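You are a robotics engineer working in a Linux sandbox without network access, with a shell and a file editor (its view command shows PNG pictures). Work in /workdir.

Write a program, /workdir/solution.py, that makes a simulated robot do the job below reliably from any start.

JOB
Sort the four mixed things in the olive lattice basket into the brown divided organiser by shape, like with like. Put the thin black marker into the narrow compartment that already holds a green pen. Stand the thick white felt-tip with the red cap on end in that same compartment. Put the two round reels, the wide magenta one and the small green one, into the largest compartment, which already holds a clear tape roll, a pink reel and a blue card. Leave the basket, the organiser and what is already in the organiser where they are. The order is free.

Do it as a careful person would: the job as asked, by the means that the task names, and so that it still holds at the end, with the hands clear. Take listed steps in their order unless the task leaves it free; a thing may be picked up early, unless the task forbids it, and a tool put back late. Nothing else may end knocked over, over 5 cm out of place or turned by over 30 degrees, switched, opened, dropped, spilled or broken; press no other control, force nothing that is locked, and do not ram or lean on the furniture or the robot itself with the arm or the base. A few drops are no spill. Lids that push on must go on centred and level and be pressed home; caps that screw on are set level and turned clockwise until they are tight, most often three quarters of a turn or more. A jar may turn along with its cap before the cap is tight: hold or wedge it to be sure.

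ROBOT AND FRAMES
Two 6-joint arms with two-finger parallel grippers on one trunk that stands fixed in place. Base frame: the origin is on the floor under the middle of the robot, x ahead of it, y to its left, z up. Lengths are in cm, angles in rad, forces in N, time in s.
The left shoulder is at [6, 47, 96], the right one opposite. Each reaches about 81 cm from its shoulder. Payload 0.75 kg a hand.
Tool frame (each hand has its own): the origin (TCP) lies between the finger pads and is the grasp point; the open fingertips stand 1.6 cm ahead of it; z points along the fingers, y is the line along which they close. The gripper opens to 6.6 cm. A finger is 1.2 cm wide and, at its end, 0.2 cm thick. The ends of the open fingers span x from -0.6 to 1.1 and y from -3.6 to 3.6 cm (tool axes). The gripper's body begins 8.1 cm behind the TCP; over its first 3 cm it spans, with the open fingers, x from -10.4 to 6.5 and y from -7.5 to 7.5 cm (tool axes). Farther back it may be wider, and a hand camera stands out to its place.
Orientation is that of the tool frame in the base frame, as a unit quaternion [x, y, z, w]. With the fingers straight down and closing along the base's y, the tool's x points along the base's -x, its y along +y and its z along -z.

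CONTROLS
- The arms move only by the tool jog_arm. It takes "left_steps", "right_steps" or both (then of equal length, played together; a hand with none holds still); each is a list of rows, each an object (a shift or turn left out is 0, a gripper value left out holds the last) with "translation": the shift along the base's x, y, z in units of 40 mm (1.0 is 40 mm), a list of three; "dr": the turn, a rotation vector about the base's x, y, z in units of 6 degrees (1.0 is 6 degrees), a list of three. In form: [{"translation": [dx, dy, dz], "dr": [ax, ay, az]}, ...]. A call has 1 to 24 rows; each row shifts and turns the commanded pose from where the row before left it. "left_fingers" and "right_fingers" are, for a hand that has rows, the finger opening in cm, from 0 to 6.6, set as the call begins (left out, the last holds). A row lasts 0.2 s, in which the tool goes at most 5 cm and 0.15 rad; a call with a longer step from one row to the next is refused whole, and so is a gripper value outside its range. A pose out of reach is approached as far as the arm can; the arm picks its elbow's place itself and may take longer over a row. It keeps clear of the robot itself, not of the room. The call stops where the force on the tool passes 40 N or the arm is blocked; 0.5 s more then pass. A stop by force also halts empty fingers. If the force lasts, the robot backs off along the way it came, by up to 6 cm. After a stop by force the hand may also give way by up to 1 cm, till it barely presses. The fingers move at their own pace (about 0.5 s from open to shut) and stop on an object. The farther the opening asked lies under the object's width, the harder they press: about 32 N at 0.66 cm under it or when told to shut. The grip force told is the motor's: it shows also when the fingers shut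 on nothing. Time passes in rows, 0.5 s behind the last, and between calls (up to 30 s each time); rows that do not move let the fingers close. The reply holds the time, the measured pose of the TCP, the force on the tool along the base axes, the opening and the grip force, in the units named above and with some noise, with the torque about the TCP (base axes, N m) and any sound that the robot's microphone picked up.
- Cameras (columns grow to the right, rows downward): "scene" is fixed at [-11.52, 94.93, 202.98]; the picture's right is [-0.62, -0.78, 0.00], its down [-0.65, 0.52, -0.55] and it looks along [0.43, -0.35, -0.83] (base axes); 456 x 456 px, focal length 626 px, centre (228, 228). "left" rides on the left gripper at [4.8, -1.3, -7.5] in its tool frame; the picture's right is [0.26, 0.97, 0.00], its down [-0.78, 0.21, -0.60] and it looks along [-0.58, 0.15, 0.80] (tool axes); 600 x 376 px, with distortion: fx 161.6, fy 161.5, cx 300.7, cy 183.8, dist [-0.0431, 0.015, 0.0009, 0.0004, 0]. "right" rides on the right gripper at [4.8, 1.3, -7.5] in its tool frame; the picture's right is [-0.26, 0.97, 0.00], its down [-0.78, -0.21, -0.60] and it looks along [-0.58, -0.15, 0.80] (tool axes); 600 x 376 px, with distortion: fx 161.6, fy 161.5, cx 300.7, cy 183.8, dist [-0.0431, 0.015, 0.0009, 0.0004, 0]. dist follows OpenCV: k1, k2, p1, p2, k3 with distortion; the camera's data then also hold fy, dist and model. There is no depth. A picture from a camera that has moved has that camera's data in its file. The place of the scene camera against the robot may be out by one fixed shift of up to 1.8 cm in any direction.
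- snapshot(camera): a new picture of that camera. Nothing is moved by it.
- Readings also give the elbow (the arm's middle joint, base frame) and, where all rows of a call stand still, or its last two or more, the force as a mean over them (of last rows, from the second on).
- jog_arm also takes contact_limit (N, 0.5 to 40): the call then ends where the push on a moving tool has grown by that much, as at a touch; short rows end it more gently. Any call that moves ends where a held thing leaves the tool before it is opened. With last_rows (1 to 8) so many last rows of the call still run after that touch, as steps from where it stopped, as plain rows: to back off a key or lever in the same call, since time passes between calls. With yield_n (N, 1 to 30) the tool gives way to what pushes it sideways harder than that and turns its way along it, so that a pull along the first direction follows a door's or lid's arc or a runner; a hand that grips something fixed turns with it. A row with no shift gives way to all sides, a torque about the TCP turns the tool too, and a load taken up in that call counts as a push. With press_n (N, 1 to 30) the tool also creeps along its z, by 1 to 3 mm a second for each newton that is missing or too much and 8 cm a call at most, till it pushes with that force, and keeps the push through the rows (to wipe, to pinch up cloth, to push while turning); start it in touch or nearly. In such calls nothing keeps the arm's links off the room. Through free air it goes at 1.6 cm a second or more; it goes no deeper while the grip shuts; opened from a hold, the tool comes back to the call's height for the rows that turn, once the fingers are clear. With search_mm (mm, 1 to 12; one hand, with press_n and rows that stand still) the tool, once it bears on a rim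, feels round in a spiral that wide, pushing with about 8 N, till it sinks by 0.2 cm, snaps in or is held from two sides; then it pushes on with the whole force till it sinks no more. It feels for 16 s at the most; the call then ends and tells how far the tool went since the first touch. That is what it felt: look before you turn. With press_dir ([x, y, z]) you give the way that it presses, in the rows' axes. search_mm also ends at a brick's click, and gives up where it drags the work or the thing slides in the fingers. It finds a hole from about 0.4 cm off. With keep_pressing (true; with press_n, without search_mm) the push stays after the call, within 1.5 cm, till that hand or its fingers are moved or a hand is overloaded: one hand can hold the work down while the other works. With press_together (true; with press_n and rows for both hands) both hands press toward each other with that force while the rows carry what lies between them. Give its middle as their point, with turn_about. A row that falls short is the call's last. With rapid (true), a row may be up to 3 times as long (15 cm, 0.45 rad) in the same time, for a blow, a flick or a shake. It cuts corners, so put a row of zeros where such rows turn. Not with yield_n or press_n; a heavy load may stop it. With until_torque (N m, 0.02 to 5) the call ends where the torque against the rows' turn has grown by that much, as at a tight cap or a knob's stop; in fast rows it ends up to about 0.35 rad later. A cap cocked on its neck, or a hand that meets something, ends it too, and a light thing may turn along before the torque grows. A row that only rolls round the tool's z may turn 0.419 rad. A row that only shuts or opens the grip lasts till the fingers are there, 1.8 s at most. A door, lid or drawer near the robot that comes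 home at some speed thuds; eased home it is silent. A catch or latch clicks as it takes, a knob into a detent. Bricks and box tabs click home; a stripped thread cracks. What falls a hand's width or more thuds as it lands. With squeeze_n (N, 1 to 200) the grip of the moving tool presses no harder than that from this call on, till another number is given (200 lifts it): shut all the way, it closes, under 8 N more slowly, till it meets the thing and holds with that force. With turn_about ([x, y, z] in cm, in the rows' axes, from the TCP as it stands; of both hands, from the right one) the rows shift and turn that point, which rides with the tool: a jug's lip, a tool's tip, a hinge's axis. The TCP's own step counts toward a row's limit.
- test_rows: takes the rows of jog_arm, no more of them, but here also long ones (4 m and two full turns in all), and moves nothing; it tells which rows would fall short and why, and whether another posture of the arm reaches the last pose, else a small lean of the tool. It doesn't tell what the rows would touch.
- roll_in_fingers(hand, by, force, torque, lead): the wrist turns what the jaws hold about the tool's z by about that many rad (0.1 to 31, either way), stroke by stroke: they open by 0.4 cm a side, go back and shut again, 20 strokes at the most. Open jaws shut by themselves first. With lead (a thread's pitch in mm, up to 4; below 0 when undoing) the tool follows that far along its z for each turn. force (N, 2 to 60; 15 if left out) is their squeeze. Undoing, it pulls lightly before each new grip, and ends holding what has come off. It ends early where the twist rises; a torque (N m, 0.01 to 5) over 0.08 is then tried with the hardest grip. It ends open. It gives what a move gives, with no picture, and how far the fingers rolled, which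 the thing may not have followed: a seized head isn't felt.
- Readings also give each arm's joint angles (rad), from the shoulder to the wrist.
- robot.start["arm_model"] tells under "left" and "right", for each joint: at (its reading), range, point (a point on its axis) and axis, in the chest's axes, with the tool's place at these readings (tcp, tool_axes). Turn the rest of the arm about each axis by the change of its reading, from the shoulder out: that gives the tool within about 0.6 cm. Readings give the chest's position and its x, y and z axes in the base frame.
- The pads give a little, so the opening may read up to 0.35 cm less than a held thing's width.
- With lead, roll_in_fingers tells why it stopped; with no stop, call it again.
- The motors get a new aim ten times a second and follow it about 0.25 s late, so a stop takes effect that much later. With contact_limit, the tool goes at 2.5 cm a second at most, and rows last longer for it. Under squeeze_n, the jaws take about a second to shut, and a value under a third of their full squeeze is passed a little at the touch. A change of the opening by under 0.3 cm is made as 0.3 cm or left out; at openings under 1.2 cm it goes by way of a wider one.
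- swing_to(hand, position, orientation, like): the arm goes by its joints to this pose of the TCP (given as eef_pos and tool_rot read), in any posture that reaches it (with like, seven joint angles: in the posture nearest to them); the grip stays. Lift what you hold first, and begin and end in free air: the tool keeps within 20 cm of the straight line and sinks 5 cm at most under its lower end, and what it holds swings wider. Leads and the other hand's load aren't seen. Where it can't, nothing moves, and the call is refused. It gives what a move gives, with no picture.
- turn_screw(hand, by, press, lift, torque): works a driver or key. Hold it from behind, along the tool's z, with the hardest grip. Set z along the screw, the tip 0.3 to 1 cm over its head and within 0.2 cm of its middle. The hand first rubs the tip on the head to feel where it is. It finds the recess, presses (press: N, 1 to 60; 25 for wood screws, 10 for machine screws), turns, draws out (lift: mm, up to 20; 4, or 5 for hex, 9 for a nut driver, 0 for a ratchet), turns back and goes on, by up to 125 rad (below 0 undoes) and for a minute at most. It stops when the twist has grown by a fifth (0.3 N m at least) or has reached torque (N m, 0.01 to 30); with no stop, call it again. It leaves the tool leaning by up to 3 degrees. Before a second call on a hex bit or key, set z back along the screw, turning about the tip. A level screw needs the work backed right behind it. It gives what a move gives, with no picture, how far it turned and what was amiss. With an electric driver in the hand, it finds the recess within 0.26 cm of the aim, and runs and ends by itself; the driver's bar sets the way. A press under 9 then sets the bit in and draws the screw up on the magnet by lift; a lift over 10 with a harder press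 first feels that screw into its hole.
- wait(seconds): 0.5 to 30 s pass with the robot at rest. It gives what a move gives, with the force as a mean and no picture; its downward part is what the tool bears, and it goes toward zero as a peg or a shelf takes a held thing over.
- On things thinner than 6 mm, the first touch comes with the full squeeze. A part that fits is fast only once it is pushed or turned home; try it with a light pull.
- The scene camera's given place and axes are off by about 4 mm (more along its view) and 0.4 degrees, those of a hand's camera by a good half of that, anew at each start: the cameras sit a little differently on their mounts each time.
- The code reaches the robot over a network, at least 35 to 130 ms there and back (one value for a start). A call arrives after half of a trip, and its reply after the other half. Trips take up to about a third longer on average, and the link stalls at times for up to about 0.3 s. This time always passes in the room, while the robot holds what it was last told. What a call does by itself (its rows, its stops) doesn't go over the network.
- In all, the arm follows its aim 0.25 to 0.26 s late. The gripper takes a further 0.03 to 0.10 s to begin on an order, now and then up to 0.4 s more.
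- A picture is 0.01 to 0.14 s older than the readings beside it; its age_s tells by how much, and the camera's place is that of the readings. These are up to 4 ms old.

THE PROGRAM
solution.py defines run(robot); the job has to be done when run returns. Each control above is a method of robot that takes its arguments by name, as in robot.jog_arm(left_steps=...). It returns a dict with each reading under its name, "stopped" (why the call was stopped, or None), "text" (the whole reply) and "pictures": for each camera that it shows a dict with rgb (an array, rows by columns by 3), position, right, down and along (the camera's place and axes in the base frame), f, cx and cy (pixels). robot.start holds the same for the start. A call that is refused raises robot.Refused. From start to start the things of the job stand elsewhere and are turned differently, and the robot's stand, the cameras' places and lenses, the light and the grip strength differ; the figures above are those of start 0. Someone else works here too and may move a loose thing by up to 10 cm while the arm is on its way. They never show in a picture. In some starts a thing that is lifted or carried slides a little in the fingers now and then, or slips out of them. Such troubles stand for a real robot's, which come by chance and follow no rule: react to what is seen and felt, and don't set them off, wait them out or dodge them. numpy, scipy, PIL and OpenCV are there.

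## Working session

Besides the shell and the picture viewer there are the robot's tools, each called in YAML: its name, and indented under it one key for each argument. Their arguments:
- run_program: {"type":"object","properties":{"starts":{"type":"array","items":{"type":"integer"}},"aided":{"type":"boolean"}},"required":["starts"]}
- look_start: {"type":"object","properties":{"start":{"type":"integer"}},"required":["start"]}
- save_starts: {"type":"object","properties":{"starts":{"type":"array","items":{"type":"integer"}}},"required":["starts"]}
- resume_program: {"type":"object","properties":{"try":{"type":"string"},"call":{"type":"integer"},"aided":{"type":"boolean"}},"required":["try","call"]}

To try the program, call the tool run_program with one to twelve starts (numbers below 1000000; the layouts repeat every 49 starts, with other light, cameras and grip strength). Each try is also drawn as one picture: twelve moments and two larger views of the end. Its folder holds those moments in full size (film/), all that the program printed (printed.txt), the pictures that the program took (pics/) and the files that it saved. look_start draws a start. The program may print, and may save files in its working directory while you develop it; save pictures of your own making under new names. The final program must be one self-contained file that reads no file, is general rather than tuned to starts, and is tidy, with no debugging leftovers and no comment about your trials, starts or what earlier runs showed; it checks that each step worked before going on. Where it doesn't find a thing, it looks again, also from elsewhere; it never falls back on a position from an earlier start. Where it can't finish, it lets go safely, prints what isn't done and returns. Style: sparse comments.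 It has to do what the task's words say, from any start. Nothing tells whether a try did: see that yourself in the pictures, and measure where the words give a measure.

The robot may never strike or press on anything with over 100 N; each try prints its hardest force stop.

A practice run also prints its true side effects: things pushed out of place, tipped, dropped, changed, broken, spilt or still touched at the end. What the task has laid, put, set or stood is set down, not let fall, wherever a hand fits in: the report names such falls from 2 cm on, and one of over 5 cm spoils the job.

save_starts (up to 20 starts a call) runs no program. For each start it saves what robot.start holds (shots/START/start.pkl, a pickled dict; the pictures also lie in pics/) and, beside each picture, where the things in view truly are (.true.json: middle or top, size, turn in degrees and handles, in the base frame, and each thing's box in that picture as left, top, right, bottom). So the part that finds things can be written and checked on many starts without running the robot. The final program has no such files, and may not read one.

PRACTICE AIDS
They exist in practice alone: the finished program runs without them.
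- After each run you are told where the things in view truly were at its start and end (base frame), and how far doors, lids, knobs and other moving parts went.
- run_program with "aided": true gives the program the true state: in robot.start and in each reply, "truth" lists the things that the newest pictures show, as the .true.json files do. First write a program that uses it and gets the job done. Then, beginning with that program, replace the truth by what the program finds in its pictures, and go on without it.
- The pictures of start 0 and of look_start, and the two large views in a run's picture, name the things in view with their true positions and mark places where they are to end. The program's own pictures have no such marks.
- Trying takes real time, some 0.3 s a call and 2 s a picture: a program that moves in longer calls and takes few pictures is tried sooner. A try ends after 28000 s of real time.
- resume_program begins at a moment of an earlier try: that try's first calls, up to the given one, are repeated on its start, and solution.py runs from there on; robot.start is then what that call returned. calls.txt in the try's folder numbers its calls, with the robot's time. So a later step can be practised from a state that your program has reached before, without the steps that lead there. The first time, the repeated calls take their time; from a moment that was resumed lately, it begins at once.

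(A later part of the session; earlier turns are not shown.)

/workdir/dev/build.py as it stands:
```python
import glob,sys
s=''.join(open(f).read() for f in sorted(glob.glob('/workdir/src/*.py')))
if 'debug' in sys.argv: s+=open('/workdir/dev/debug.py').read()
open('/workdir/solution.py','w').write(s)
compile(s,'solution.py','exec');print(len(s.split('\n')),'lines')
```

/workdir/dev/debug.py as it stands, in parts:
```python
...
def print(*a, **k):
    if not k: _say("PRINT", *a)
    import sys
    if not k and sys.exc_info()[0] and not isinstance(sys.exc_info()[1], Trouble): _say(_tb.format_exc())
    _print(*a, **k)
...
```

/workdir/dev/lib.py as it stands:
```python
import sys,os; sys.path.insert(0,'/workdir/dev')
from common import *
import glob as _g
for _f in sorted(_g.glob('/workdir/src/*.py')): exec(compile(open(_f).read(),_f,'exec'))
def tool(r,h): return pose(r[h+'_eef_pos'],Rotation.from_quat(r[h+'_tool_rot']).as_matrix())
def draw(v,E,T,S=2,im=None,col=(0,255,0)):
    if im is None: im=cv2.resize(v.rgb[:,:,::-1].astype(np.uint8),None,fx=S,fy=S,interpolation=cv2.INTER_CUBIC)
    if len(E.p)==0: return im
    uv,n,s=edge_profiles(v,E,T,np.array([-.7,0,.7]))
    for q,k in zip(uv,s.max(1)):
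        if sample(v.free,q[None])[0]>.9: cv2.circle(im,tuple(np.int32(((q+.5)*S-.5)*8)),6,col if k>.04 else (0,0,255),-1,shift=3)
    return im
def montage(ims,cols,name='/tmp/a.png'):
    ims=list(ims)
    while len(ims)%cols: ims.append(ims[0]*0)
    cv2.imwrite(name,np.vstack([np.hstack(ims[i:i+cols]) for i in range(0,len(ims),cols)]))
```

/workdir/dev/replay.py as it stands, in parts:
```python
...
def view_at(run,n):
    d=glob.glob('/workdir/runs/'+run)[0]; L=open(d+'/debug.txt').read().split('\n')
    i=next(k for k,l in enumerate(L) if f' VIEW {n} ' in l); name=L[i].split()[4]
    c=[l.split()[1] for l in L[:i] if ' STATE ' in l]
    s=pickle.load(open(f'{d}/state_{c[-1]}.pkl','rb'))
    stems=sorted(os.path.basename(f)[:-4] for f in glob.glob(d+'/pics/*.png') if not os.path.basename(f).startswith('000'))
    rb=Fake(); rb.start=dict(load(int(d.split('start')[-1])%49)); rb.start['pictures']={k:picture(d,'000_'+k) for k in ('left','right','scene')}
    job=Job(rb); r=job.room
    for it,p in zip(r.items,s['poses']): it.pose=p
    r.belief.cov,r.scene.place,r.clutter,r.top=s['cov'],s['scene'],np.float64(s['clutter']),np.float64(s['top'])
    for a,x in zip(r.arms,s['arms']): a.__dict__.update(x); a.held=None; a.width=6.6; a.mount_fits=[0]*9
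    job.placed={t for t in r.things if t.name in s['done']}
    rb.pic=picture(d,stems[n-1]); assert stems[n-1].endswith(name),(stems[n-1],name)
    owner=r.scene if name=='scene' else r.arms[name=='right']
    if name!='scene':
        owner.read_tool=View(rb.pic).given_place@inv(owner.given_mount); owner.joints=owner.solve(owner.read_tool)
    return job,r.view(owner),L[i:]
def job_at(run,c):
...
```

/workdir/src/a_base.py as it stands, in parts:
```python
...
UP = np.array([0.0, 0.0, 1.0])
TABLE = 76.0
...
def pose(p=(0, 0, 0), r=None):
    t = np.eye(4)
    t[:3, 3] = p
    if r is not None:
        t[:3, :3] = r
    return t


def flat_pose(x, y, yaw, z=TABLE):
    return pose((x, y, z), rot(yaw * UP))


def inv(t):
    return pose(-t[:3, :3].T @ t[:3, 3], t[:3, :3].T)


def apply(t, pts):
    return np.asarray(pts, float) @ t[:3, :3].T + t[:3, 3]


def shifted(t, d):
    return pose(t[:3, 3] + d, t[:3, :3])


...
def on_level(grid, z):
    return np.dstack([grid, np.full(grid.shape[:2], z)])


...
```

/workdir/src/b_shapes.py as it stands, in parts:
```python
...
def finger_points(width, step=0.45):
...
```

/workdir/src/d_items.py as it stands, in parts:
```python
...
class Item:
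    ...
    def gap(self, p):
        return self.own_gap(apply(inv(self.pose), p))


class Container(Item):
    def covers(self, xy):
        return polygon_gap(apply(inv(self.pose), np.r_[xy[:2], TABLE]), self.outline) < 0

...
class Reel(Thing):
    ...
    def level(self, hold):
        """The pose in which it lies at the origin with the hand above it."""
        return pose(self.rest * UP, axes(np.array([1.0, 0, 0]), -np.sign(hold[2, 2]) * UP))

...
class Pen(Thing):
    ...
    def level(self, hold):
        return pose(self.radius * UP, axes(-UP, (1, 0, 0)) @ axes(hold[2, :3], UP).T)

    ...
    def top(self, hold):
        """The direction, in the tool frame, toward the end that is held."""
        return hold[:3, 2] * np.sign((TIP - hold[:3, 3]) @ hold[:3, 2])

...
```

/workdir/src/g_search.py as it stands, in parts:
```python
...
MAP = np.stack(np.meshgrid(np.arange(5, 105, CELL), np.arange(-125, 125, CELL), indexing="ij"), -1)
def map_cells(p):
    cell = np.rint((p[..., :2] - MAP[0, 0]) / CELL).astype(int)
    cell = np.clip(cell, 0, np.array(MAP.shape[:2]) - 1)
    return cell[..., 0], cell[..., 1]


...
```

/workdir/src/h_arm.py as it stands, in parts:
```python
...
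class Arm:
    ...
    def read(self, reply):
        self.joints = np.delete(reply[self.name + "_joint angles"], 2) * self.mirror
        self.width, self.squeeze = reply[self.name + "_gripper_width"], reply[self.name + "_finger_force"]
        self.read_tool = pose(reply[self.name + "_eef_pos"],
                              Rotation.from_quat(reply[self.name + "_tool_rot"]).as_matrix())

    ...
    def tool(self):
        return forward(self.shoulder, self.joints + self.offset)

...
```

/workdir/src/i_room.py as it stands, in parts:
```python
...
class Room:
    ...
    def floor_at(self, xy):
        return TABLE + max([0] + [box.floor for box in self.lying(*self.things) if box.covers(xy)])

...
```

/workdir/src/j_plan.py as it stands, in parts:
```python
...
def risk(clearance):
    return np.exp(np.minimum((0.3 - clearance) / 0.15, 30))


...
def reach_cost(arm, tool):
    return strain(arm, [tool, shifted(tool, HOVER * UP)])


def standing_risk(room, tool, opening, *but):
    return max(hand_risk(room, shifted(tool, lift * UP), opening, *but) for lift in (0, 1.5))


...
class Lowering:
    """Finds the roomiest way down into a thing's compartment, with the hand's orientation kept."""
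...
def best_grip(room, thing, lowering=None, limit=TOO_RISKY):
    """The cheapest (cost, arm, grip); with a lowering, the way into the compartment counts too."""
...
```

resume_program:
  try: "021_start131"
  call: 333
  aided: true

```text
start 131: the program ran to its end; ended at 647 s after 17 calls; force stops 0; side effects: none; picture: runs/023_start131/film.png
truly, at the start (base frame, cm): black marker middle [46.0, 15.0, 76.8], turned -90.0 degrees; organiser pen slot top [43.7, -5.7, 76.6], turned -179.0 degrees; marker pen middle [42.0, 15.0, 77.2], turned -90.0 degrees; magenta ribbon reel middle [36.7, 11.5, 77.1], turned -90.0 degrees; organiser big compartment top [33.6, -5.4, 76.6], turned -179.0 degrees; green thread reel middle [35.5, 17.0, 77.3], turned -90.0 degrees; olive lattice basket middle [40.0, 15.0, 78.3], turned -90.0 degrees; narrow tape roll middle [30.6, -5.2, 80.6], turned -89.0 degrees; craft stick middle [29.0, -12.7, 80.6], turned 177.0 degrees; craft stick middle [28.2, -13.9, 80.6], turned 177.0 degrees; craft stick middle [28.5, -13.9, 80.6], turned 177.0 degrees; craft stick middle [28.8, -13.9, 80.6], turned 177.0 degrees; craft stick middle [29.0, -13.9, 80.7], turned 178.0 degrees; pink ribbon reel middle [30.6, -5.2, 80.2], turned -89.0 degrees; long stick offcut middle [36.1, -12.8, 81.7], turned 177.0 degrees; pink ribbon middle [39.7, -5.0, 82.6], its own corners [[43.6, -9.4, 82.6], [44.0, -9.0, 82.6], [35.9, -0.5, 82.6], [35.4, -0.9, 82.6]], 100% lying open
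truly, at the end (base frame, cm): black marker middle [44.8, -5.5, 80.3], turned 79.0 degrees; organiser pen slot top [43.7, -5.6, 76.6], turned -179.0 degrees; marker pen middle [44.4, -3.0, 81.9], turned 67.0 degrees; magenta ribbon reel middle [36.2, -4.6, 77.4], turned 25.0 degrees; organiser big compartment top [33.6, -5.4, 76.6], turned -179.0 degrees; green thread reel middle [35.6, -6.2, 79.2], turned -149.0 degrees; pink ribbon middle [39.7, -4.9, 82.6], its own corners [[43.6, -9.4, 82.6], [44.1, -8.9, 82.6], [35.9, -0.5, 82.6], [35.4, -0.9, 82.6]], 100% lying open; blue card sheet middle [38.0, -9.1, 80.9], its own corners [[40.6, -7.9, 76.6], [35.6, -7.5, 76.6], [35.4, -10.4, 85.1], [40.4, -10.5, 85.2]], 38% lying open; long stick offcut middle [36.1, -12.8, 81.7], turned 177.0 degrees; long stick offcut middle [36.9, -12.8, 81.5], turned 177.0 degrees; half stick middle [36.5, -13.8, 81.3], turned 177.0 degrees; half stick middle [37.3, -13.9, 81.0], turned 177.0 degrees; half stick middle [36.0, -14.8, 81.4], turned 177.0 degrees; stick stub middle [42.3, -13.0, 81.2], turned 1.0 degrees; green pen middle [42.3, -5.8, 79.8], turned 88.0 degrees; half stick middle [36.5, -14.8, 81.3], turned 177.0 degrees
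before [('marker pen', (array([-10.84,  -2.21,   5.3 ]), 'yaw', -114.0, 'tilt', 133)), ('black marker', (array([-11.2,   0.3,   3.7]), 'yaw', -102.0, 'tilt', 65)), ('green pen', (array([-8.69,  0.55,  3.2 ]), 'yaw', -93.0, 'tilt', 57))]
waited [('marker pen', (array([-10.84,  -2.21,   5.3 ]), 'yaw', -114.0, 'tilt', 133)), ('black marker', (array([-11.2,   0.3,   3.7]), 'yaw', -102.0, 'tilt', 65)), ('green pen', (array([-8.69,  0.55,  3.2 ]), 'yaw', -93.0, 'tilt', 57))]
parked [('marker pen', (array([-10.84,  -2.21,   5.3 ]), 'yaw', -114.0, 'tilt', 133)), ('black marker', (array([-11.2,   0.3,   3.7]), 'yaw', -102.0, 'tilt', 65)), ('green pen', None)]
above [('marker pen', (array([-10.84,  -2.21,   5.3 ]), 'yaw', -114.0, 'tilt', 133)), ('black marker', (array([-11.2,   0.3,   3.7]), 'yaw', -102.0, 'tilt', 65)), ('green pen', (array([-8.69,  0.55,  3.2 ]), 'yaw', -93.0, 'tilt', 57))]
```

```bash
cd /workdir && python dev/build.py debug; cat > /tmp/t3.py <<'E'
exec(open('/workdir/dev/replay.py').read())
for d in sorted(glob.glob('/workdir/runs/01[89]*')+glob.glob('/workdir/runs/021*')):
    run=d.split('/')[-1]
    if run in ('019_start77','019_start82'): continue
    L=open(d+'/debug.txt').read().split('\n')
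    for i,l in enumerate(L):
        if 'STATE let_go' not in l: continue
        c=int(l.split()[1][1:]); job=job_at(run,c); r=job.room
        arm=next((a for a in r.arms if a.held),None)
        if arm is None or not arm.held.dark or not r.organiser.covers(arm.tool()[:3,3]): continue
        felt=r.things[2]
        if felt.pose is None: continue
        t=arm.tool(); O=inv(r.organiser.pose); fp=finger_points(2.0)
        ends=apply(O@t@arm.hold,arm.held.ends)
        chk=next((x for x in L[i:] if ' CHECK' in x),'')
        red=re.findall(r"'red', \(array\((\[.*?\])\).*?'tilt', (\d+)",chk); blk=re.findall(r"'black', \(array\((\[.*?\])\).*?'tilt', (\d+)",chk)
        print(run,c,'z',(O@t)[:3,2],'y',(O@t)[:3,1],'top',ends[np.argmax(ends[:,2])],'fing',np.array([felt.gap(apply(t@pose(-s*UP),fp)).min() for s in (0,1,2,3,4.5)]),'mark %.2f'%felt.gap(apply(t@arm.hold,arm.held.points)).min(),red,blk)
E
python /tmp/t3.py
```

```text
2013 lines
018_start11 251 z [ 0.69 -0.36 -0.63] y [-0.51 -0.86 -0.07] top [-9.69 -0.58  8.22] fing [0.51 0.99 1.67 2.43 3.64] mark 1.06 [('[-10.38,  -3.18,   6.7 ]', '104')] [('[-9.85, -0.22,  3.6 ]', '62')]
018_start12 228 z [ 0.33 -0.77 -0.55] y [-0.94 -0.32 -0.11] top [-11.15  -0.74   8.73] fing [0.93 1.84 2.75 3.67 5.03] mark 1.14 [('[-11.3 ,  -3.13,   6.8 ]', '80')] [('[-11.25,  -0.58,   3.8 ]', '72')]
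018_start13 229 z [ 0.32 -0.78 -0.53] y [-0.94 -0.32 -0.09] top [-11.08  -0.66   8.72] fing [1.25 2.17 3.1  4.03 5.43] mark 1.19 [('[-11.09,  -3.2 ,   6.7 ]', '84')] [('[-10.97,  -0.59,   3.8 ]', '71')]
018_start14 228 z [ 0.01 -0.74 -0.68] y [-1.    0.02 -0.04] top [-11.14  -1.76   8.52] fing [0.44 1.32 2.22 3.12 4.47] mark 0.48 [('[-10.11,  -3.17,   6.7 ]', '104')] [('[-11.3 ,  -1.08,   3.6 ]', '59')]
018_start4 205 z [ 0.73 -0.4  -0.55] y [-0.51 -0.86 -0.05] top [-9.81 -0.43  8.39] fing [0.74 1.13 1.65 2.32 3.46] mark 0.83 [('[-11.28,  -3.28,   6.7 ]', '85')] [('[-9.92, -0.29,  3.7 ]', '63')]
018_start5 251 z [ 0.31 -0.78 -0.54] y [-0.94 -0.33 -0.06] top [-11.    -0.64   8.68] fing [1.2  2.11 3.02 3.92 5.28] mark 1.44 [('[-11.2 ,  -3.12,   6.8 ]', '82')] [('[-10.96,  -0.65,   3.8 ]', '71')]
018_start6 258 z [ 0.3  -0.78 -0.55] y [-0.95 -0.3  -0.09] top [-11.05  -0.75   8.38] fing [1.08 1.99 2.9  3.81 5.17] mark 1.24 [('[-11.26,  -3.24,   6.8 ]', '82')] [('[-11.22,  -0.59,   3.8 ]', '68')]
018_start9 203 z [ 0.62 -0.52 -0.58] y [-0.64 -0.77  0.01] top [-9.67 -0.42  8.47] fing [0.49 1.01 1.74 2.55 3.81] mark 0.49 [('[-10.7 ,  -3.16,   6.8 ]', '97')] [('[-9.97, -0.34,  3.6 ]', '62')]
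019_start52 403 z [ 0.56 -0.47 -0.68] y [-0.66 -0.75 -0.03] top [-9.82 -0.55  8.22] fing [1.   1.56 2.22 2.93 4.05] mark 1.35 [] [('[-10.37,  -0.87,   3.5 ]', '105')]
019_start57 241 z [ 0.64 -0.53 -0.56] y [-0.65 -0.76 -0.02] top [-9.8  -0.79  8.4 ] fing [0.72 1.18 1.87 2.66 3.93] mark 0.54 [('[-11.16,  -3.17,   6.7 ]', '83')] [('[-9.94, -0.42,  3.7 ]', '62')]
019_start69 336 z [-0.42 -0.38 -0.82] y [-0.78  0.62  0.11] top [-11.01  -0.92   8.21] fing [0.79 1.43 2.08 2.72 3.69] mark 0.94 [] [('[-11.25,  -0.72,   3.8 ]', '69')]
019_start70 242 z [-0.39 -0.53 -0.75] y [-0.86  0.5   0.09] top [-10.92  -0.84   8.29] fing [0.82 1.59 2.37 3.15 4.31] mark 0.90 [('[-10.75,  -3.16,   6.8 ]', '95')] [('[-10.96,  -0.54,   3.6 ]', '61')]
019_start72 336 z [ 0.92  0.05 -0.38] y [ 0.01 -0.99 -0.1 ] top [-10.87   0.02   8.4 ] fing [0.81 1.2  1.59 2.12 3.14] mark 0.86 [('[-11.13,  -3.36,   6.7 ]', '98')] [('[-10.8 ,   0.95,   3.9 ]', '90')]
019_start74 349 z [-0.17 -0.62 -0.77] y [-0.98  0.17  0.08] top [-10.79  -0.93   8.28] fing [0.91 1.59 2.3  3.03 4.13] mark 1.05 [('[-11.12,  -3.31,   6.8 ]', '95')] []
021_start101 317 z [ 0.48 -0.57 -0.67] y [-0.76 -0.65  0.01] top [-9.88 -0.59  8.27] fing [0.86 1.5  2.23 2.99 4.17] mark 1.35 [('[-11.  ,  -3.16,   6.8 ]', '79')] [('[-10.25,  -1.06,   3.7 ]', '63')]
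021_start119 236 z [-0.63 -0.09 -0.77] y [-0.35  0.92  0.18] top [-10.94  -0.6    8.27] fing [0.39 0.83 1.36 1.95 2.88] mark 1.07 [('[-10.55,  -3.17,   6.7 ]', '98')] [('[-11.18,  -0.72,   3.7 ]', '74')]
021_start123 369 z [-0.01 -0.71 -0.71] y [-1.    0.01  0.  ] top [-10.94  -0.79   8.41] fing [1.2  1.98 2.79 3.61 4.84] mark 1.15 [('[-10.92,  -3.32,   6.7 ]', '94')] [('[-10.73,  -0.73,   3.9 ]', '74')]
021_start126 279 z [ 0.78 -0.26 -0.57] y [-0.35 -0.93 -0.06] top [-9.77 -0.28  8.28] fing [0.67 1.07 1.47 1.98 2.99] mark 0.93 [('[-11.35,  -3.22,   6.7 ]', '85')] [('[-9.8 ,  0.28,  3.7 ]', '64')]
021_start131 331 z [-0.61  0.26 -0.75] y [0.17 0.97 0.2 ] top [-10.75  -0.32   8.32] fing [0.36 0.77 1.19 1.61 2.32] mark 1.68 [] [('[-11.2,   0.3,   3.7]', '65')]
021_start51 300 z [-0.42 -0.35 -0.83] y [-0.78  0.61  0.14] top [-10.94  -0.74   8.3 ] fing [21.36 21.46 21.59 21.77 22.12] mark 25.30 [] [('[-11.22,  -1.19,   3.4 ]', '73')]
021_start91 362 z [-0.51 -0.3  -0.81] y [-0.65  0.75  0.13] top [-10.97  -0.8    8.29] fing [0.53 1.21 1.92 2.62 3.69] mark 0.79 [('[-11.09,  -3.2 ,   6.7 ]', '79')] [('[-10.94,  -0.64,   3.8 ]', '74')]
021_start95 337 z [-0.23 -0.5  -0.84] y [-0.94  0.33  0.06] top [-10.9   -0.96   8.3 ] fing [1.33 2.01 2.7  3.39 4.42] mark 1.00 [('[-10.68,  -3.04,   6.7 ]', '98')] [('[-10.66,  -0.67,   3.8 ]', '70')]
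```

```bash
cd /workdir && cat > /tmp/t4.py <<'E'
import glob,re,numpy as np
np.set_printoptions(precision=2,suppress=True,linewidth=190)
for d in sorted(glob.glob('/workdir/runs/018*')+glob.glob('/workdir/runs/021*')):
    L=open(d+'/debug.txt').read().split('\n')
    F={int(l.split()[0]):np.array(l.split()[9:12],float) for l in open(d+'/forces.txt')}
    for i,l in enumerate(L):
        if 'fingers 0.00' not in l: continue
        w=float(l.split()[-1])
        if w>1.7: continue
        j=max(k for k in range(i) if 'reach z' in L[k]); r=L[j]; c=int(r.split()[1][1:]); n=int(re.search(r' n (\d+)',r).group(1))
        g=[x for x in L[:i] if ' TRAVEL' in x][-1]; zz=float(re.search(r'z \[(.*?)\]',g).group(1).split()[2])
        moved=[x.split('basket')[1] for x in L[i:i+5] if 'MOVED olive' in x]
        held=next((x for x in L[i:] if ' held ' in x),'')
        tr=[x for x in L[:i] if 'track black' in x or 'track white' in x][-1]
        print(d[-12:],c,'w',w,'lean %2.0f'%np.degrees(np.arccos(-zz)),re.search(r'left \[.*?\]',r).group(0),'Fz',[F[k][2] for k in range(c-n+1,c+1)],'shut',F[int(l.split()[1][1:])][2],'ez',re.search(r'err \[(.*?)\]',tr).group(1).split()[2],moved, re.search(r'now \[.*?\]',held).group(0) if held else '',re.search(r'was \[.*?\]',held).group(0) if held else '')
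E
python /tmp/t4.py | sed 's/np.float64//g'
```

```text
/018_start11 159 w 1.56 lean 22 left [ 0.03 -0.07 -0.02] Fz [(5.0), (6.2), (5.0)] shut 5.7 ez -0.11 [' [-0.5  0.3  0. ]'] now [-0.66 -0.03  1.4 ] was [-0.57  0.    1.42]
/018_start11 214 w 0.99 lean 22 left [-0.07  0.03  0.12] Fz [(5.7), (7.2), (2.9)] shut 3.3 ez 0.02 [' [-0.1  0.2  0. ]'] now [-2.13  0.03  2.63] was [-2.2   0.    2.17]
/018_start12 133 w 1.57 lean 30 left [-0.04  0.12 -0.12] Fz [(4.9), (3.8), (3.9)] shut 2.7 ez -0. [' [-0.2  0.   0. ]'] now [-0.53  0.    1.7 ] was [-0.53  0.    1.7 ]
/018_start12 193 w 0.95 lean 22 left [-0.05 -0.06  0.  ] Fz [(6.4), (5.9)] shut 5.7 ez 0.03 [' [-0.1  0.3  0. ]'] now [-2.26  0.11  2.29] was [-2.12  0.    2.26]
/018_start13 142 w 1.56 lean 22 left [-0.02 -0.06 -0.07] Fz [(5.8)] shut 7.0 ez -0. [' [ 0.6 -0.5  0. ]'] now [-0.53  0.    1.45] was [-0.53  0.    1.45]
/018_start13 192 w 0.97 lean 22 left [ 0.1  -0.08  0.06] Fz [(5.8), (3.0), (3.6)] shut 4.3 ez 0.02 [' [ 0.1 -0.2  0. ]'] now [-2.2   0.05  2.27] was [-2.22 -0.    2.23]
/018_start14 138 w 1.56 lean 30 left [-0.08 -0.1   0.06] Fz [(4.2), (5.0), (3.8)] shut 3.7 ez -0. [] now [-0.47  0.    1.45] was [-0.47  0.    1.45]
/018_start14 190 w 0.97 lean 22 left [ 0.05 -0.01  0.07] Fz [(5.3), (3.7)] shut 3.7 ez 0.02 [] now [-2.23  0.09  2.42] was [-2.24  0.    2.23]
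s/018_start4 119 w 1.56 lean 22 left [-0.06 -0.14 -0.15] Fz [(8.4), (11.9), (12.2)] shut 11.4 ez 0.01 [' [0.8 0.4 0. ]'] now [-0.5   0.    1.53] was [-0.5   0.    1.53]
s/018_start4 168 w 0.96 lean 22 left [0.02 0.19 0.08] Fz [(5.8), (6.4), (3.0)] shut 1.8 ez 0.01 [] now [-2.33 -0.03  2.36] was [-2.42  0.    2.3 ]
s/018_start5 133 w 1.56 lean 30 left [-0.07 -0.03 -0.02] Fz [(6.5), (6.2), (7.2)] shut 8.7 ez -0.01 [' [0.5 0.6 0. ]'] now [-0.56  0.    1.6 ] was [-0.56  0.    1.6 ]
s/018_start5 202 w 0.95 lean 22 left [0.05 0.03 0.15] Fz [(5.6), (3.0), (2.6)] shut 2.2 ez 0.02 [] now [-2.18 -0.11  2.22] was [-2.23  0.    2.14]
s/018_start6 149 w 1.55 lean 30 left [-0.09  0.06  0.01] Fz [(6.4), (3.0), (4.2)] shut 5.2 ez 0. [' [ 0.7 -0.7  0. ]'] now [-0.54  0.    1.55] was [-0.54  0.    1.55]
s/018_start6 221 w 0.95 lean 22 left [ 0.03  0.06 -0.01] Fz [(1.0), (0.6), (0.0)] shut 1.3 ez 0.03 [] now [-2.57  0.06  2.5 ] was [-2.57  0.    2.45]
s/018_start9 105 w 1.58 lean 30 left [-0.05 -0.16 -0.1 ] Fz [(9.4), (11.9), (12.3)] shut 12.4 ez 0.01 [' [0.7 0.6 0. ]'] now [-0.43  0.    1.62] was [-0.43  0.    1.62]
s/018_start9 165 w 0.97 lean 22 left [0.23 0.1  0.05] Fz [(4.2), (4.3), (2.2)] shut 2.8 ez 0.02 [] now [-2.21 -0.16  2.28] was [-2.12  0.    2.21]
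021_start101 189 w 1.57 lean 38 left [ 0.04 -0.03  0.02] Fz [(6.7), (4.5), (3.9)] shut 1.9 ez -0.01 [] now [-0.46 -0.    1.98] was [-0.46 -0.    1.98]
021_start101 246 w 0.97 lean 14 left [0.05 0.08 0.01] Fz [(6.5)] shut 5.9 ez 0.01 [' [ 0.5 -0.2  0. ]'] now [-2.88 -0.04  2.23] was [-2.55  0.    2.07]
021_start101 274 w 0.97 lean 30 left [ 0.05 -0.02 -0.01] Fz [(4.8), (5.3)] shut 6.2 ez 0.02 [] now [-1.93  0.03  2.8 ] was [-2.   -0.    2.75]
021_start119 118 w 1.56 lean 22 left [ 0.14 -0.18  0.22] Fz [(4.7), (3.3), (4.1)] shut 4.0 ez -0. [] now [-0.66  0.    1.47] was [-0.66  0.    1.47]
021_start119 173 w 0.95 lean 14 left [-0.08 -0.05  0.07] Fz [(4.6), (5.5), (4.3)] shut 3.6 ez 0.02 [] now [-2.33  0.08  1.96] was [-2.22  0.    1.91]
021_start119 197 w 0.95 lean 46 left [0.09 0.1  0.09] Fz [(7.7), (1.9), (2.1)] shut 2.1 ez 0.03 [] now [-1.59  0.    3.36] was [-1.59  0.    3.36]
021_start123 176 w 1.56 lean 30 left [ 0.06 -0.14  0.11] Fz [(6.0), (3.2), (0.4)] shut 1.4 ez -0.01 [] now [-1.12  0.01  2.13] was [-1.15 -0.    2.08]
021_start123 288 w 0.97 lean 14 left [-0.1  -0.13  0.06] Fz [(5.2), (3.5), (4.8)] shut 6.5 ez 0.01 [' [-0.6 -0.1  0. ]'] now [-2.42 -0.07  2.08] was [-2.42  0.    1.98]
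021_start123 318 w 0.99 lean 30 left [ 0.08 -0.1  -0.28] Fz [(11.2), (15.8), (17.8)] shut 17.5 ez 0.02 [] now [-1.97  0.    3.05] was [-1.97  0.    3.05]
021_start126 181 w 1.55 lean 14 left [-0.07  0.01  0.03] Fz [(5.8), (7.8)] shut 7.4 ez 0.01 [' [0.5 0.1 0. ]'] now [-0.73  0.06  1.52] was [-0.66 -0.    1.49]
021_start126 237 w 0.95 lean 22 left [-0.03 -0.01  0.04] Fz [(5.8), (9.3)] shut 6.8 ez 0.03 [' [0.6 0.  0. ]'] now [-2.17 -0.06  2.56] was [-2.21  0.    2.33]
021_start131 162 w 1.55 lean 38 left [-0.08 -0.    0.09] Fz [(4.7), (3.8), (3.6)] shut 4.1 ez -0. [' [ 0.6 -0.1  0. ]'] now [-0.52 -0.    1.95] was [-0.52 -0.    1.95]
021_start131 222 w 0.94 lean 14 left [-0.07 -0.02  0.08] Fz [(8.1), (3.0), (2.5)] shut 3.3 ez 0.02 [] now [-2.33  0.    1.93] was [-2.33  0.    1.93]
021_start131 250 w 0.94 lean 46 left [ 0.01  0.09 -0.19] Fz [(18.8), (23.9), (29.0)] shut -0.4 ez 0.02 [] now [-1.62  0.02  3.91] was [-1.66  0.    3.83]
021_start131 391 w 1.55 lean 30 left [-0.02  0.28 -0.05] Fz [(4.9), (3.9), (3.8)] shut 3.9 ez -0. [] now [-0.65  0.04  1.89] was [-0.51  0.    1.9 ]
021_start131 471 w 1.58 lean 46 left [ 0.01  0.17 -0.07] Fz [(5.2), (5.9), (3.2)] shut 1.7 ez -0.01 [] now [-0.45  0.03  2.25] was [-0.37  0.    2.27]
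/021_start51 219 w 0.94 lean  0 left [-0.04  0.18 -0.11] Fz [(7.8), (10.5), (12.5)] shut 10.5 ez 0.02 [' [ 0.9 -0.1  0. ]'] now [-2.35 -0.02  1.37] was [-2.2  0.   1.3]
/021_start51 251 w 0.97 lean 46 left [-0.07 -0.18 -0.13] Fz [(6.1), (4.7), (4.4)] shut 6.1 ez 0.02 [] now [-1.96 -0.3   2.61] was [-1.38 -0.    3.45]
/021_start91 205 w 1.56 lean  0 left [ 0.   -0.06  0.06] Fz [(5.3), (2.4), (1.7)] shut 3.1 ez 0. [] now [-0.56  0.02  1.15] was [-0.62  0.    1.09]
/021_start91 234 w 1.56 lean 30 left [-0.18  0.1  -0.04] Fz [(5.3), (3.4), (3.7)] shut 3.5 ez 0.01 [] now [-0.37  0.    1.8 ] was [-0.37  0.    1.8 ]
/021_start91 294 w 0.96 lean 14 left [-0.04  0.01 -0.  ] Fz [(7.7)] shut 8.9 ez 0.04 [' [0.5 0.  0. ]'] now [-2.37 -0.07  2.01] was [-2.28  0.    2.  ]
/021_start91 323 w 0.96 lean 46 left [-0.   -0.04 -0.03] Fz [(4.2), (6.0)] shut 5.8 ez 0.02 [] now [-1.51  0.03  3.49] was [-1.53  0.    3.47]
/021_start95 203 w 1.55 lean 22 left [0.04 0.05 0.05] Fz [(4.7), (7.8), (6.7)] shut 4.9 ez 0.01 [' [0.6 0.3 0. ]'] now [-0.68  0.    1.65] was [-0.68  0.    1.65]
/021_start95 273 w 0.96 lean  0 left [ 0.   -0.02  0.09] Fz [(5.6), (6.0)] shut 5.4 ez 0.01 [' [0.7 0.  0. ]'] now [-2.45 -0.05  1.17] was [-2.36  0.    1.1 ]
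/021_start95 302 w 0.96 lean 46 left [-0.1  -0.14 -0.28] Fz [(8.4), (10.8), (11.3)] shut 11.5 ez 0.02 [] now [-1.63 -0.05  3.77] was [-1.52  0.    3.82]
```

```bash
cd /workdir && cat > /tmp/t4.py <<'E'
import glob,re,numpy as np
for d in sorted(glob.glob('/workdir/runs/018*')+glob.glob('/workdir/runs/021*')+glob.glob('/workdir/runs/019_start72')):
    L=open(d+'/debug.txt').read().split('\n')
    F={int(l.split()[0]):np.array(l.split()[9:12],float) for l in open(d+'/forces.txt')}
    fz=np.array([f[2] for f in F.values()]); fn=np.array([np.linalg.norm(f) for f in F.values()])
    print(d[-12:],np.percentile(fz,[50,90,99,100]).round(0),np.percentile(fn,[50,90,99,100]).round(0),[(c,int(f[2])) for c,f in F.items() if f[2]>14])
E
python /tmp/t4.py; awk '{split($2,a,"c"); if (a[2]>=186 && a[2]<=208) print}' runs/021_start51/debug.txt | cut -c1-210 | head -50
```

```text
/018_start11 [ 3.  7.  8. 12.] [ 8. 16. 23. 26.] []
/018_start12 [3. 6. 7. 8.] [ 8. 16. 21. 25.] []
/018_start13 [ 3.  6.  7. 10.] [ 9. 20. 25. 30.] []
/018_start14 [3. 6. 7. 7.] [ 9. 20. 24. 27.] []
s/018_start4 [ 3.  6. 12. 12.] [ 9. 21. 25. 26.] []
s/018_start5 [2. 6. 7. 9.] [10. 22. 26. 29.] []
s/018_start6 [2. 5. 6. 8.] [11. 20. 31. 33.] []
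s/018_start9 [ 2.  6. 12. 12.] [13. 22. 25. 26.] []
/019_start72 [2. 5. 8. 9.] [14. 27. 36. 37.] []
021_start101 [ 2.  6.  9. 20.] [12. 20. 30. 32.] [(255, 20), (256, 17)]
021_start119 [ 3.  6.  8. 16.] [ 9. 16. 21. 21.] [(182, 16)]
021_start123 [ 2.  5. 11. 18.] [10. 21. 25. 28.] [(317, 15), (318, 17), (319, 17)]
021_start126 [3. 6. 7. 9.] [10. 24. 30. 35.] []
021_start131 [ 2.  6. 14. 29.] [12. 23. 31. 39.] [(248, 18), (249, 23), (250, 29), (427, 14), (551, 19)]
/021_start51 [ 1.  6. 11. 12.] [ 9. 21. 25. 27.] []
/021_start91 [ 2.  5.  8. 12.] [ 9. 19. 24. 28.] []
/021_start95 [ 2.  6. 10. 12.] [11. 25. 30. 34.] []
  392 c186    reach z 84.0 left [0.02 0.01 0.1 ] rot 1.4 n 1 lag [ -2  49  18   0 -13  -1] F 8 q3 1.06
  393 c187    reach z 84.9 left [ 0.02 -0.04 -0.05] rot 2.2 n 1 lag [ -2  49  16   0 -10  -6] F 8 q3 1.02
  394 c188    reach z 85.8 left [-0.09 -0.04 -0.17] rot 2.5 n 1 lag [-2 47 13 -2 -8 -8] F 7 q3 0.99
  396 c189    reach z 88.0 left [-0.13 -0.04  0.13] rot 0.3 n 1 lag [-2 54  0 -2 -3 -3] F 27 q3 1.04
  396 c189 DESCEND True
  396 c189 STATE check
  401 c190 TRAVEL right [ 46.13 -14.04  95.  ] z [ 0.15  0.13 -0.98] q [0.66 0.45 1.31 0.04 1.18 0.02] left [ 0.08  0.01 -0.38]
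  402 c191    fingers 6.60 -> 6.59
  402 c192 VIEW 33 right [ 46.05 -14.15  95.39]
  402 c192    track organiser True [0.95] [47.67 -6.77 76.  ]  off [ 1.44 -0.4   0.38 -2.73 -0.65 -0.36] 0.2s
  402 c192    find_settled magenta reel True [0.96, 0.93] [49.49 -7.7  77.39] err [ 0.09  0.4  -0.01] tilt 0.3/0 off [ 1.44 -0.45  0.46 -2.73 -0.68 -0.35] 0.3s
  402 c192    find_settled green reel True [1.0, 0.99] [49.44 -7.69 79.2 ] err [-0.16  0.01 -0.  ] tilt 0.3/0 off [ 1.43 -0.47  0.49 -2.73 -0.69 -0.34] 0.3s
  402 c192 CHECK [('magenta', (array([-1.67, -0.93,  0.8 ]), 'yaw', -16.0, 'tilt', 0)), ('green', (array([-1.35, -1.24,  2.6 ]), 'yaw', 34.0, 'tilt', 0))]
  402 c192 STATE sort_one
  415 c195 TRAVEL left [45.34 16.48 95.  ] z [ 0.08 -0.06 -1.  ] q [-0.67  0.46  1.32  0.04  1.26 -0.03] left [-0.26 -0.42  0.49]
  415 c196 VIEW 34 left [45.58 16.87 94.49]
  415 c196    track basket True [0.99] [44.82 15.1  76.03]  off [ 1.11 -0.31 -0.09 -2.07  1.16  1.83] 0.1s
  415 c196    track white felt-tip True [0.97] [46.94 15.25 77.21] err [-0.06  0.35  0.01] tilt 0.0/0 off [ 1.11 -0.32 -0.06 -2.13  1.06  1.72] 0.1s
  415 c196    track black marker True [1.0] [50.78 15.25 76.83] err [-0.22  0.35  0.03] tilt 0.0/0 off [ 1.12 -0.32 -0.07 -2.12  1.07  1.71] 0.1s
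  415 c196 GRIP white felt-tip 25.0 0.3s
  415 c196 GRIP white felt-tip 0.7 left [46.95 14.24 78.51] z [-0.    0.26 -0.97] 3.1 0.0s
  415 c196 LAYBY 25.7 [43.78 15.65 78.75] 5.9s
  415 c196 PRINT Note: there is no safe grip on the white felt-tip.
  415 c196 STATE sort_one
  423 c197 TRAVEL left [45.37 16.48 95.  ] z [ 0.08 -0.06 -1.  ] q [-0.68  0.45  1.31  0.04  1.26 -0.03] left [ 0.01  0.24 -0.21]
  423 c198 VIEW 35 left [45.33 16.2  95.18]
  423 c198    track basket True [1.0] [44.83 15.08 76.03]  off [ 1.12 -0.31 -0.06 -2.11  1.17  1.73] 0.1s
  423 c198    track white felt-tip True [0.97] [46.95 15.26 77.21] err [-0.05  0.36  0.01] tilt 0.0/0 off [ 1.11 -0.3  -0.04 -2.18  1.2   1.66] 0.1s
  423 c198    track black marker True [0.97] [50.79 15.26 76.83] err [-0.21  0.36  0.03] tilt 0.0/0 off [ 1.12 -0.3  -0.04 -2.19  1.2   1.67] 0.1s
  423 c198 GRIP white felt-tip 25.0 0.3s
  423 c198 GRIP white felt-tip 0.7 left [46.95 14.24 78.51] z [-0.    0.26 -0.97] 3.1 0.0s
  423 c198 LAYBY 24.5 [43.78 15.65 78.75] 5.8s
  423 c198 PRINT Note: there is no safe grip on the white felt-tip.
  423 c198 STATE sort_one
  431 c199 TRAVEL left [45.37 16.48 95.  ] z [ 0.08 -0.06 -1.  ] q [-0.68  0.45  1.32  0.04  1.26 -0.03] left [0.25 0.01 0.01]
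  431 c200 VIEW 36 left [45.1  16.44 94.95]
  431 c200    track basket True [1.0] [44.81 15.07 76.02]  off [ 1.11 -0.31 -0.05 -2.15  1.2   1.67] 0.1s
  431 c200    track white felt-tip True [0.97] [46.94 15.26 77.21] err [-0.06  0.36  0.01] tilt 0.0/0 off [ 1.12 -0.31 -0.05 -2.14  1.15  1.66] 0.1s
  431 c200    track black marker True [0.98] [50.79 15.26 76.83] err [-0.21  0.36  0.03] tilt 0.0/0 off [ 1.12 -0.31 -0.05 -2.14  1.15  1.67] 0.1s
  431 c200 GRIP white felt-tip 25.0 0.3s
  431 c200 GRIP white felt-tip 0.7 left [46.94 14.24 78.51] z [-0.    0.26 -0.97] 3.1 0.0s
  431 c200 LAYBY 24.7 [43.78 15.65 78.75] 5.6s
  431 c200 PRINT Note: there is no safe grip on the white felt-tip.
  431 c200 STATE sort_one
  439 c201 TRAVEL left [45.36 16.48 95.  ] z [ 0.08 -0.06 -1.  ] q [-0.68  0.45  1.31  0.04  1.26 -0.03] left [-0.04 -0.11 -0.07]
  439 c202 VIEW 37 left [45.37 16.55 95.04]
  439 c202    track basket True [1.0] [44.83 15.07 76.02]  off [ 1.11 -0.31 -0.06 -2.17  1.18  1.67] 0.1s
  439 c202    track white felt-tip True [0.97] [46.94 15.27 77.21] err [-0.06  0.37  0.01] tilt 0.0/0 off [ 1.1  -0.31 -0.05 -2.22  1.15  1.68] 0.1s
  439 c202    track black marker True [0.98] [50.79 15.27 76.83] err [-0.21  0.37  0.03] tilt 0.0/0 off [ 1.1  -0.3  -0.05 -2.23  1.15  1.7 ] 0.1s
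  439 c202 GRIP white felt-tip 25.0 0.4s
```

```bash
cd /workdir && cat > /tmp/t3.py <<'E'
exec(open('/workdir/dev/replay.py').read())
job=job_at('021_start51',196); room=job.room
thing=room.things[2]; L=Lowering(room,thing)
c1,arm,g=best_grip(room,thing); hold=inv(g.tool)@thing.pose; width=g.width
im=np.dstack([np.uint8(np.clip(room.top*25,0,255))]*3); im[...,2]=np.where(room.clutter<0,255,im[...,2])
G=on_level(MAP,TABLE+3); im[room.gap(G)<0.3]=(0,160,0)
kept=thing.pose
between = (room.basket.pose[:3, 3] + room.organiser.pose[:3, 3]) / 2
for xy in MAP[::4,::4][room.top[::4,::4]>1.8]:
    if room.organiser.covers(xy) or np.linalg.norm(xy-between[:2])>28: continue
    out=[]
    for turn in np.radians(np.arange(0,360,10)):
        at = flat_pose(*xy, turn, room.floor_at(xy)) @ thing.level(hold)
        tool, points = shifted(at @ inv(hold), 0.25 * UP), apply(at, thing.points)
        if np.linalg.norm(xy-room.arms[1].shoulder[:2])>66: continue
        tp=room.top[map_cells(points)].min()
        if tp<1: continue
        cost = reach_cost(arm, tool) + risk(room.gap(points, thing).min() - 0.4)
        if cost>6: continue
        s=standing_risk(room, tool, width + thing.release, thing)
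        if s>6: continue
        thing.pose=at; later,taker,_=best_grip(room,thing,L); thing.pose=kept
        if later<10: out.append('%d:t%.1f/%.1f+%.1f+%.1f'%(np.degrees(turn),tp,cost,s,later))
    if out: print(xy,'top %.1f'%room.top[map_cells(xy)],*out)
cv2.imwrite('/tmp/a.png',cv2.resize(im[20:130,170:330],None,fx=6,fy=6,interpolation=cv2.INTER_NEAREST))
E
timeout 550 python /tmp/t3.py
```

```text
[35.  3.] top 7.7 29:t2.0/0.1+2.7+6.4 180:t1.5/0.0+1.8+4.5
[35.  5.] top 5.8 160:t1.5/0.0+1.5+9.1 170:t1.0/0.0+0.7+5.2 180:t1.5/0.0+0.3+4.6 190:t1.0/0.1+0.1+4.6
[37.  5.] top 6.5 180:t3.5/0.0+4.5+5.2 190:t3.0/0.8+2.1+4.6
```

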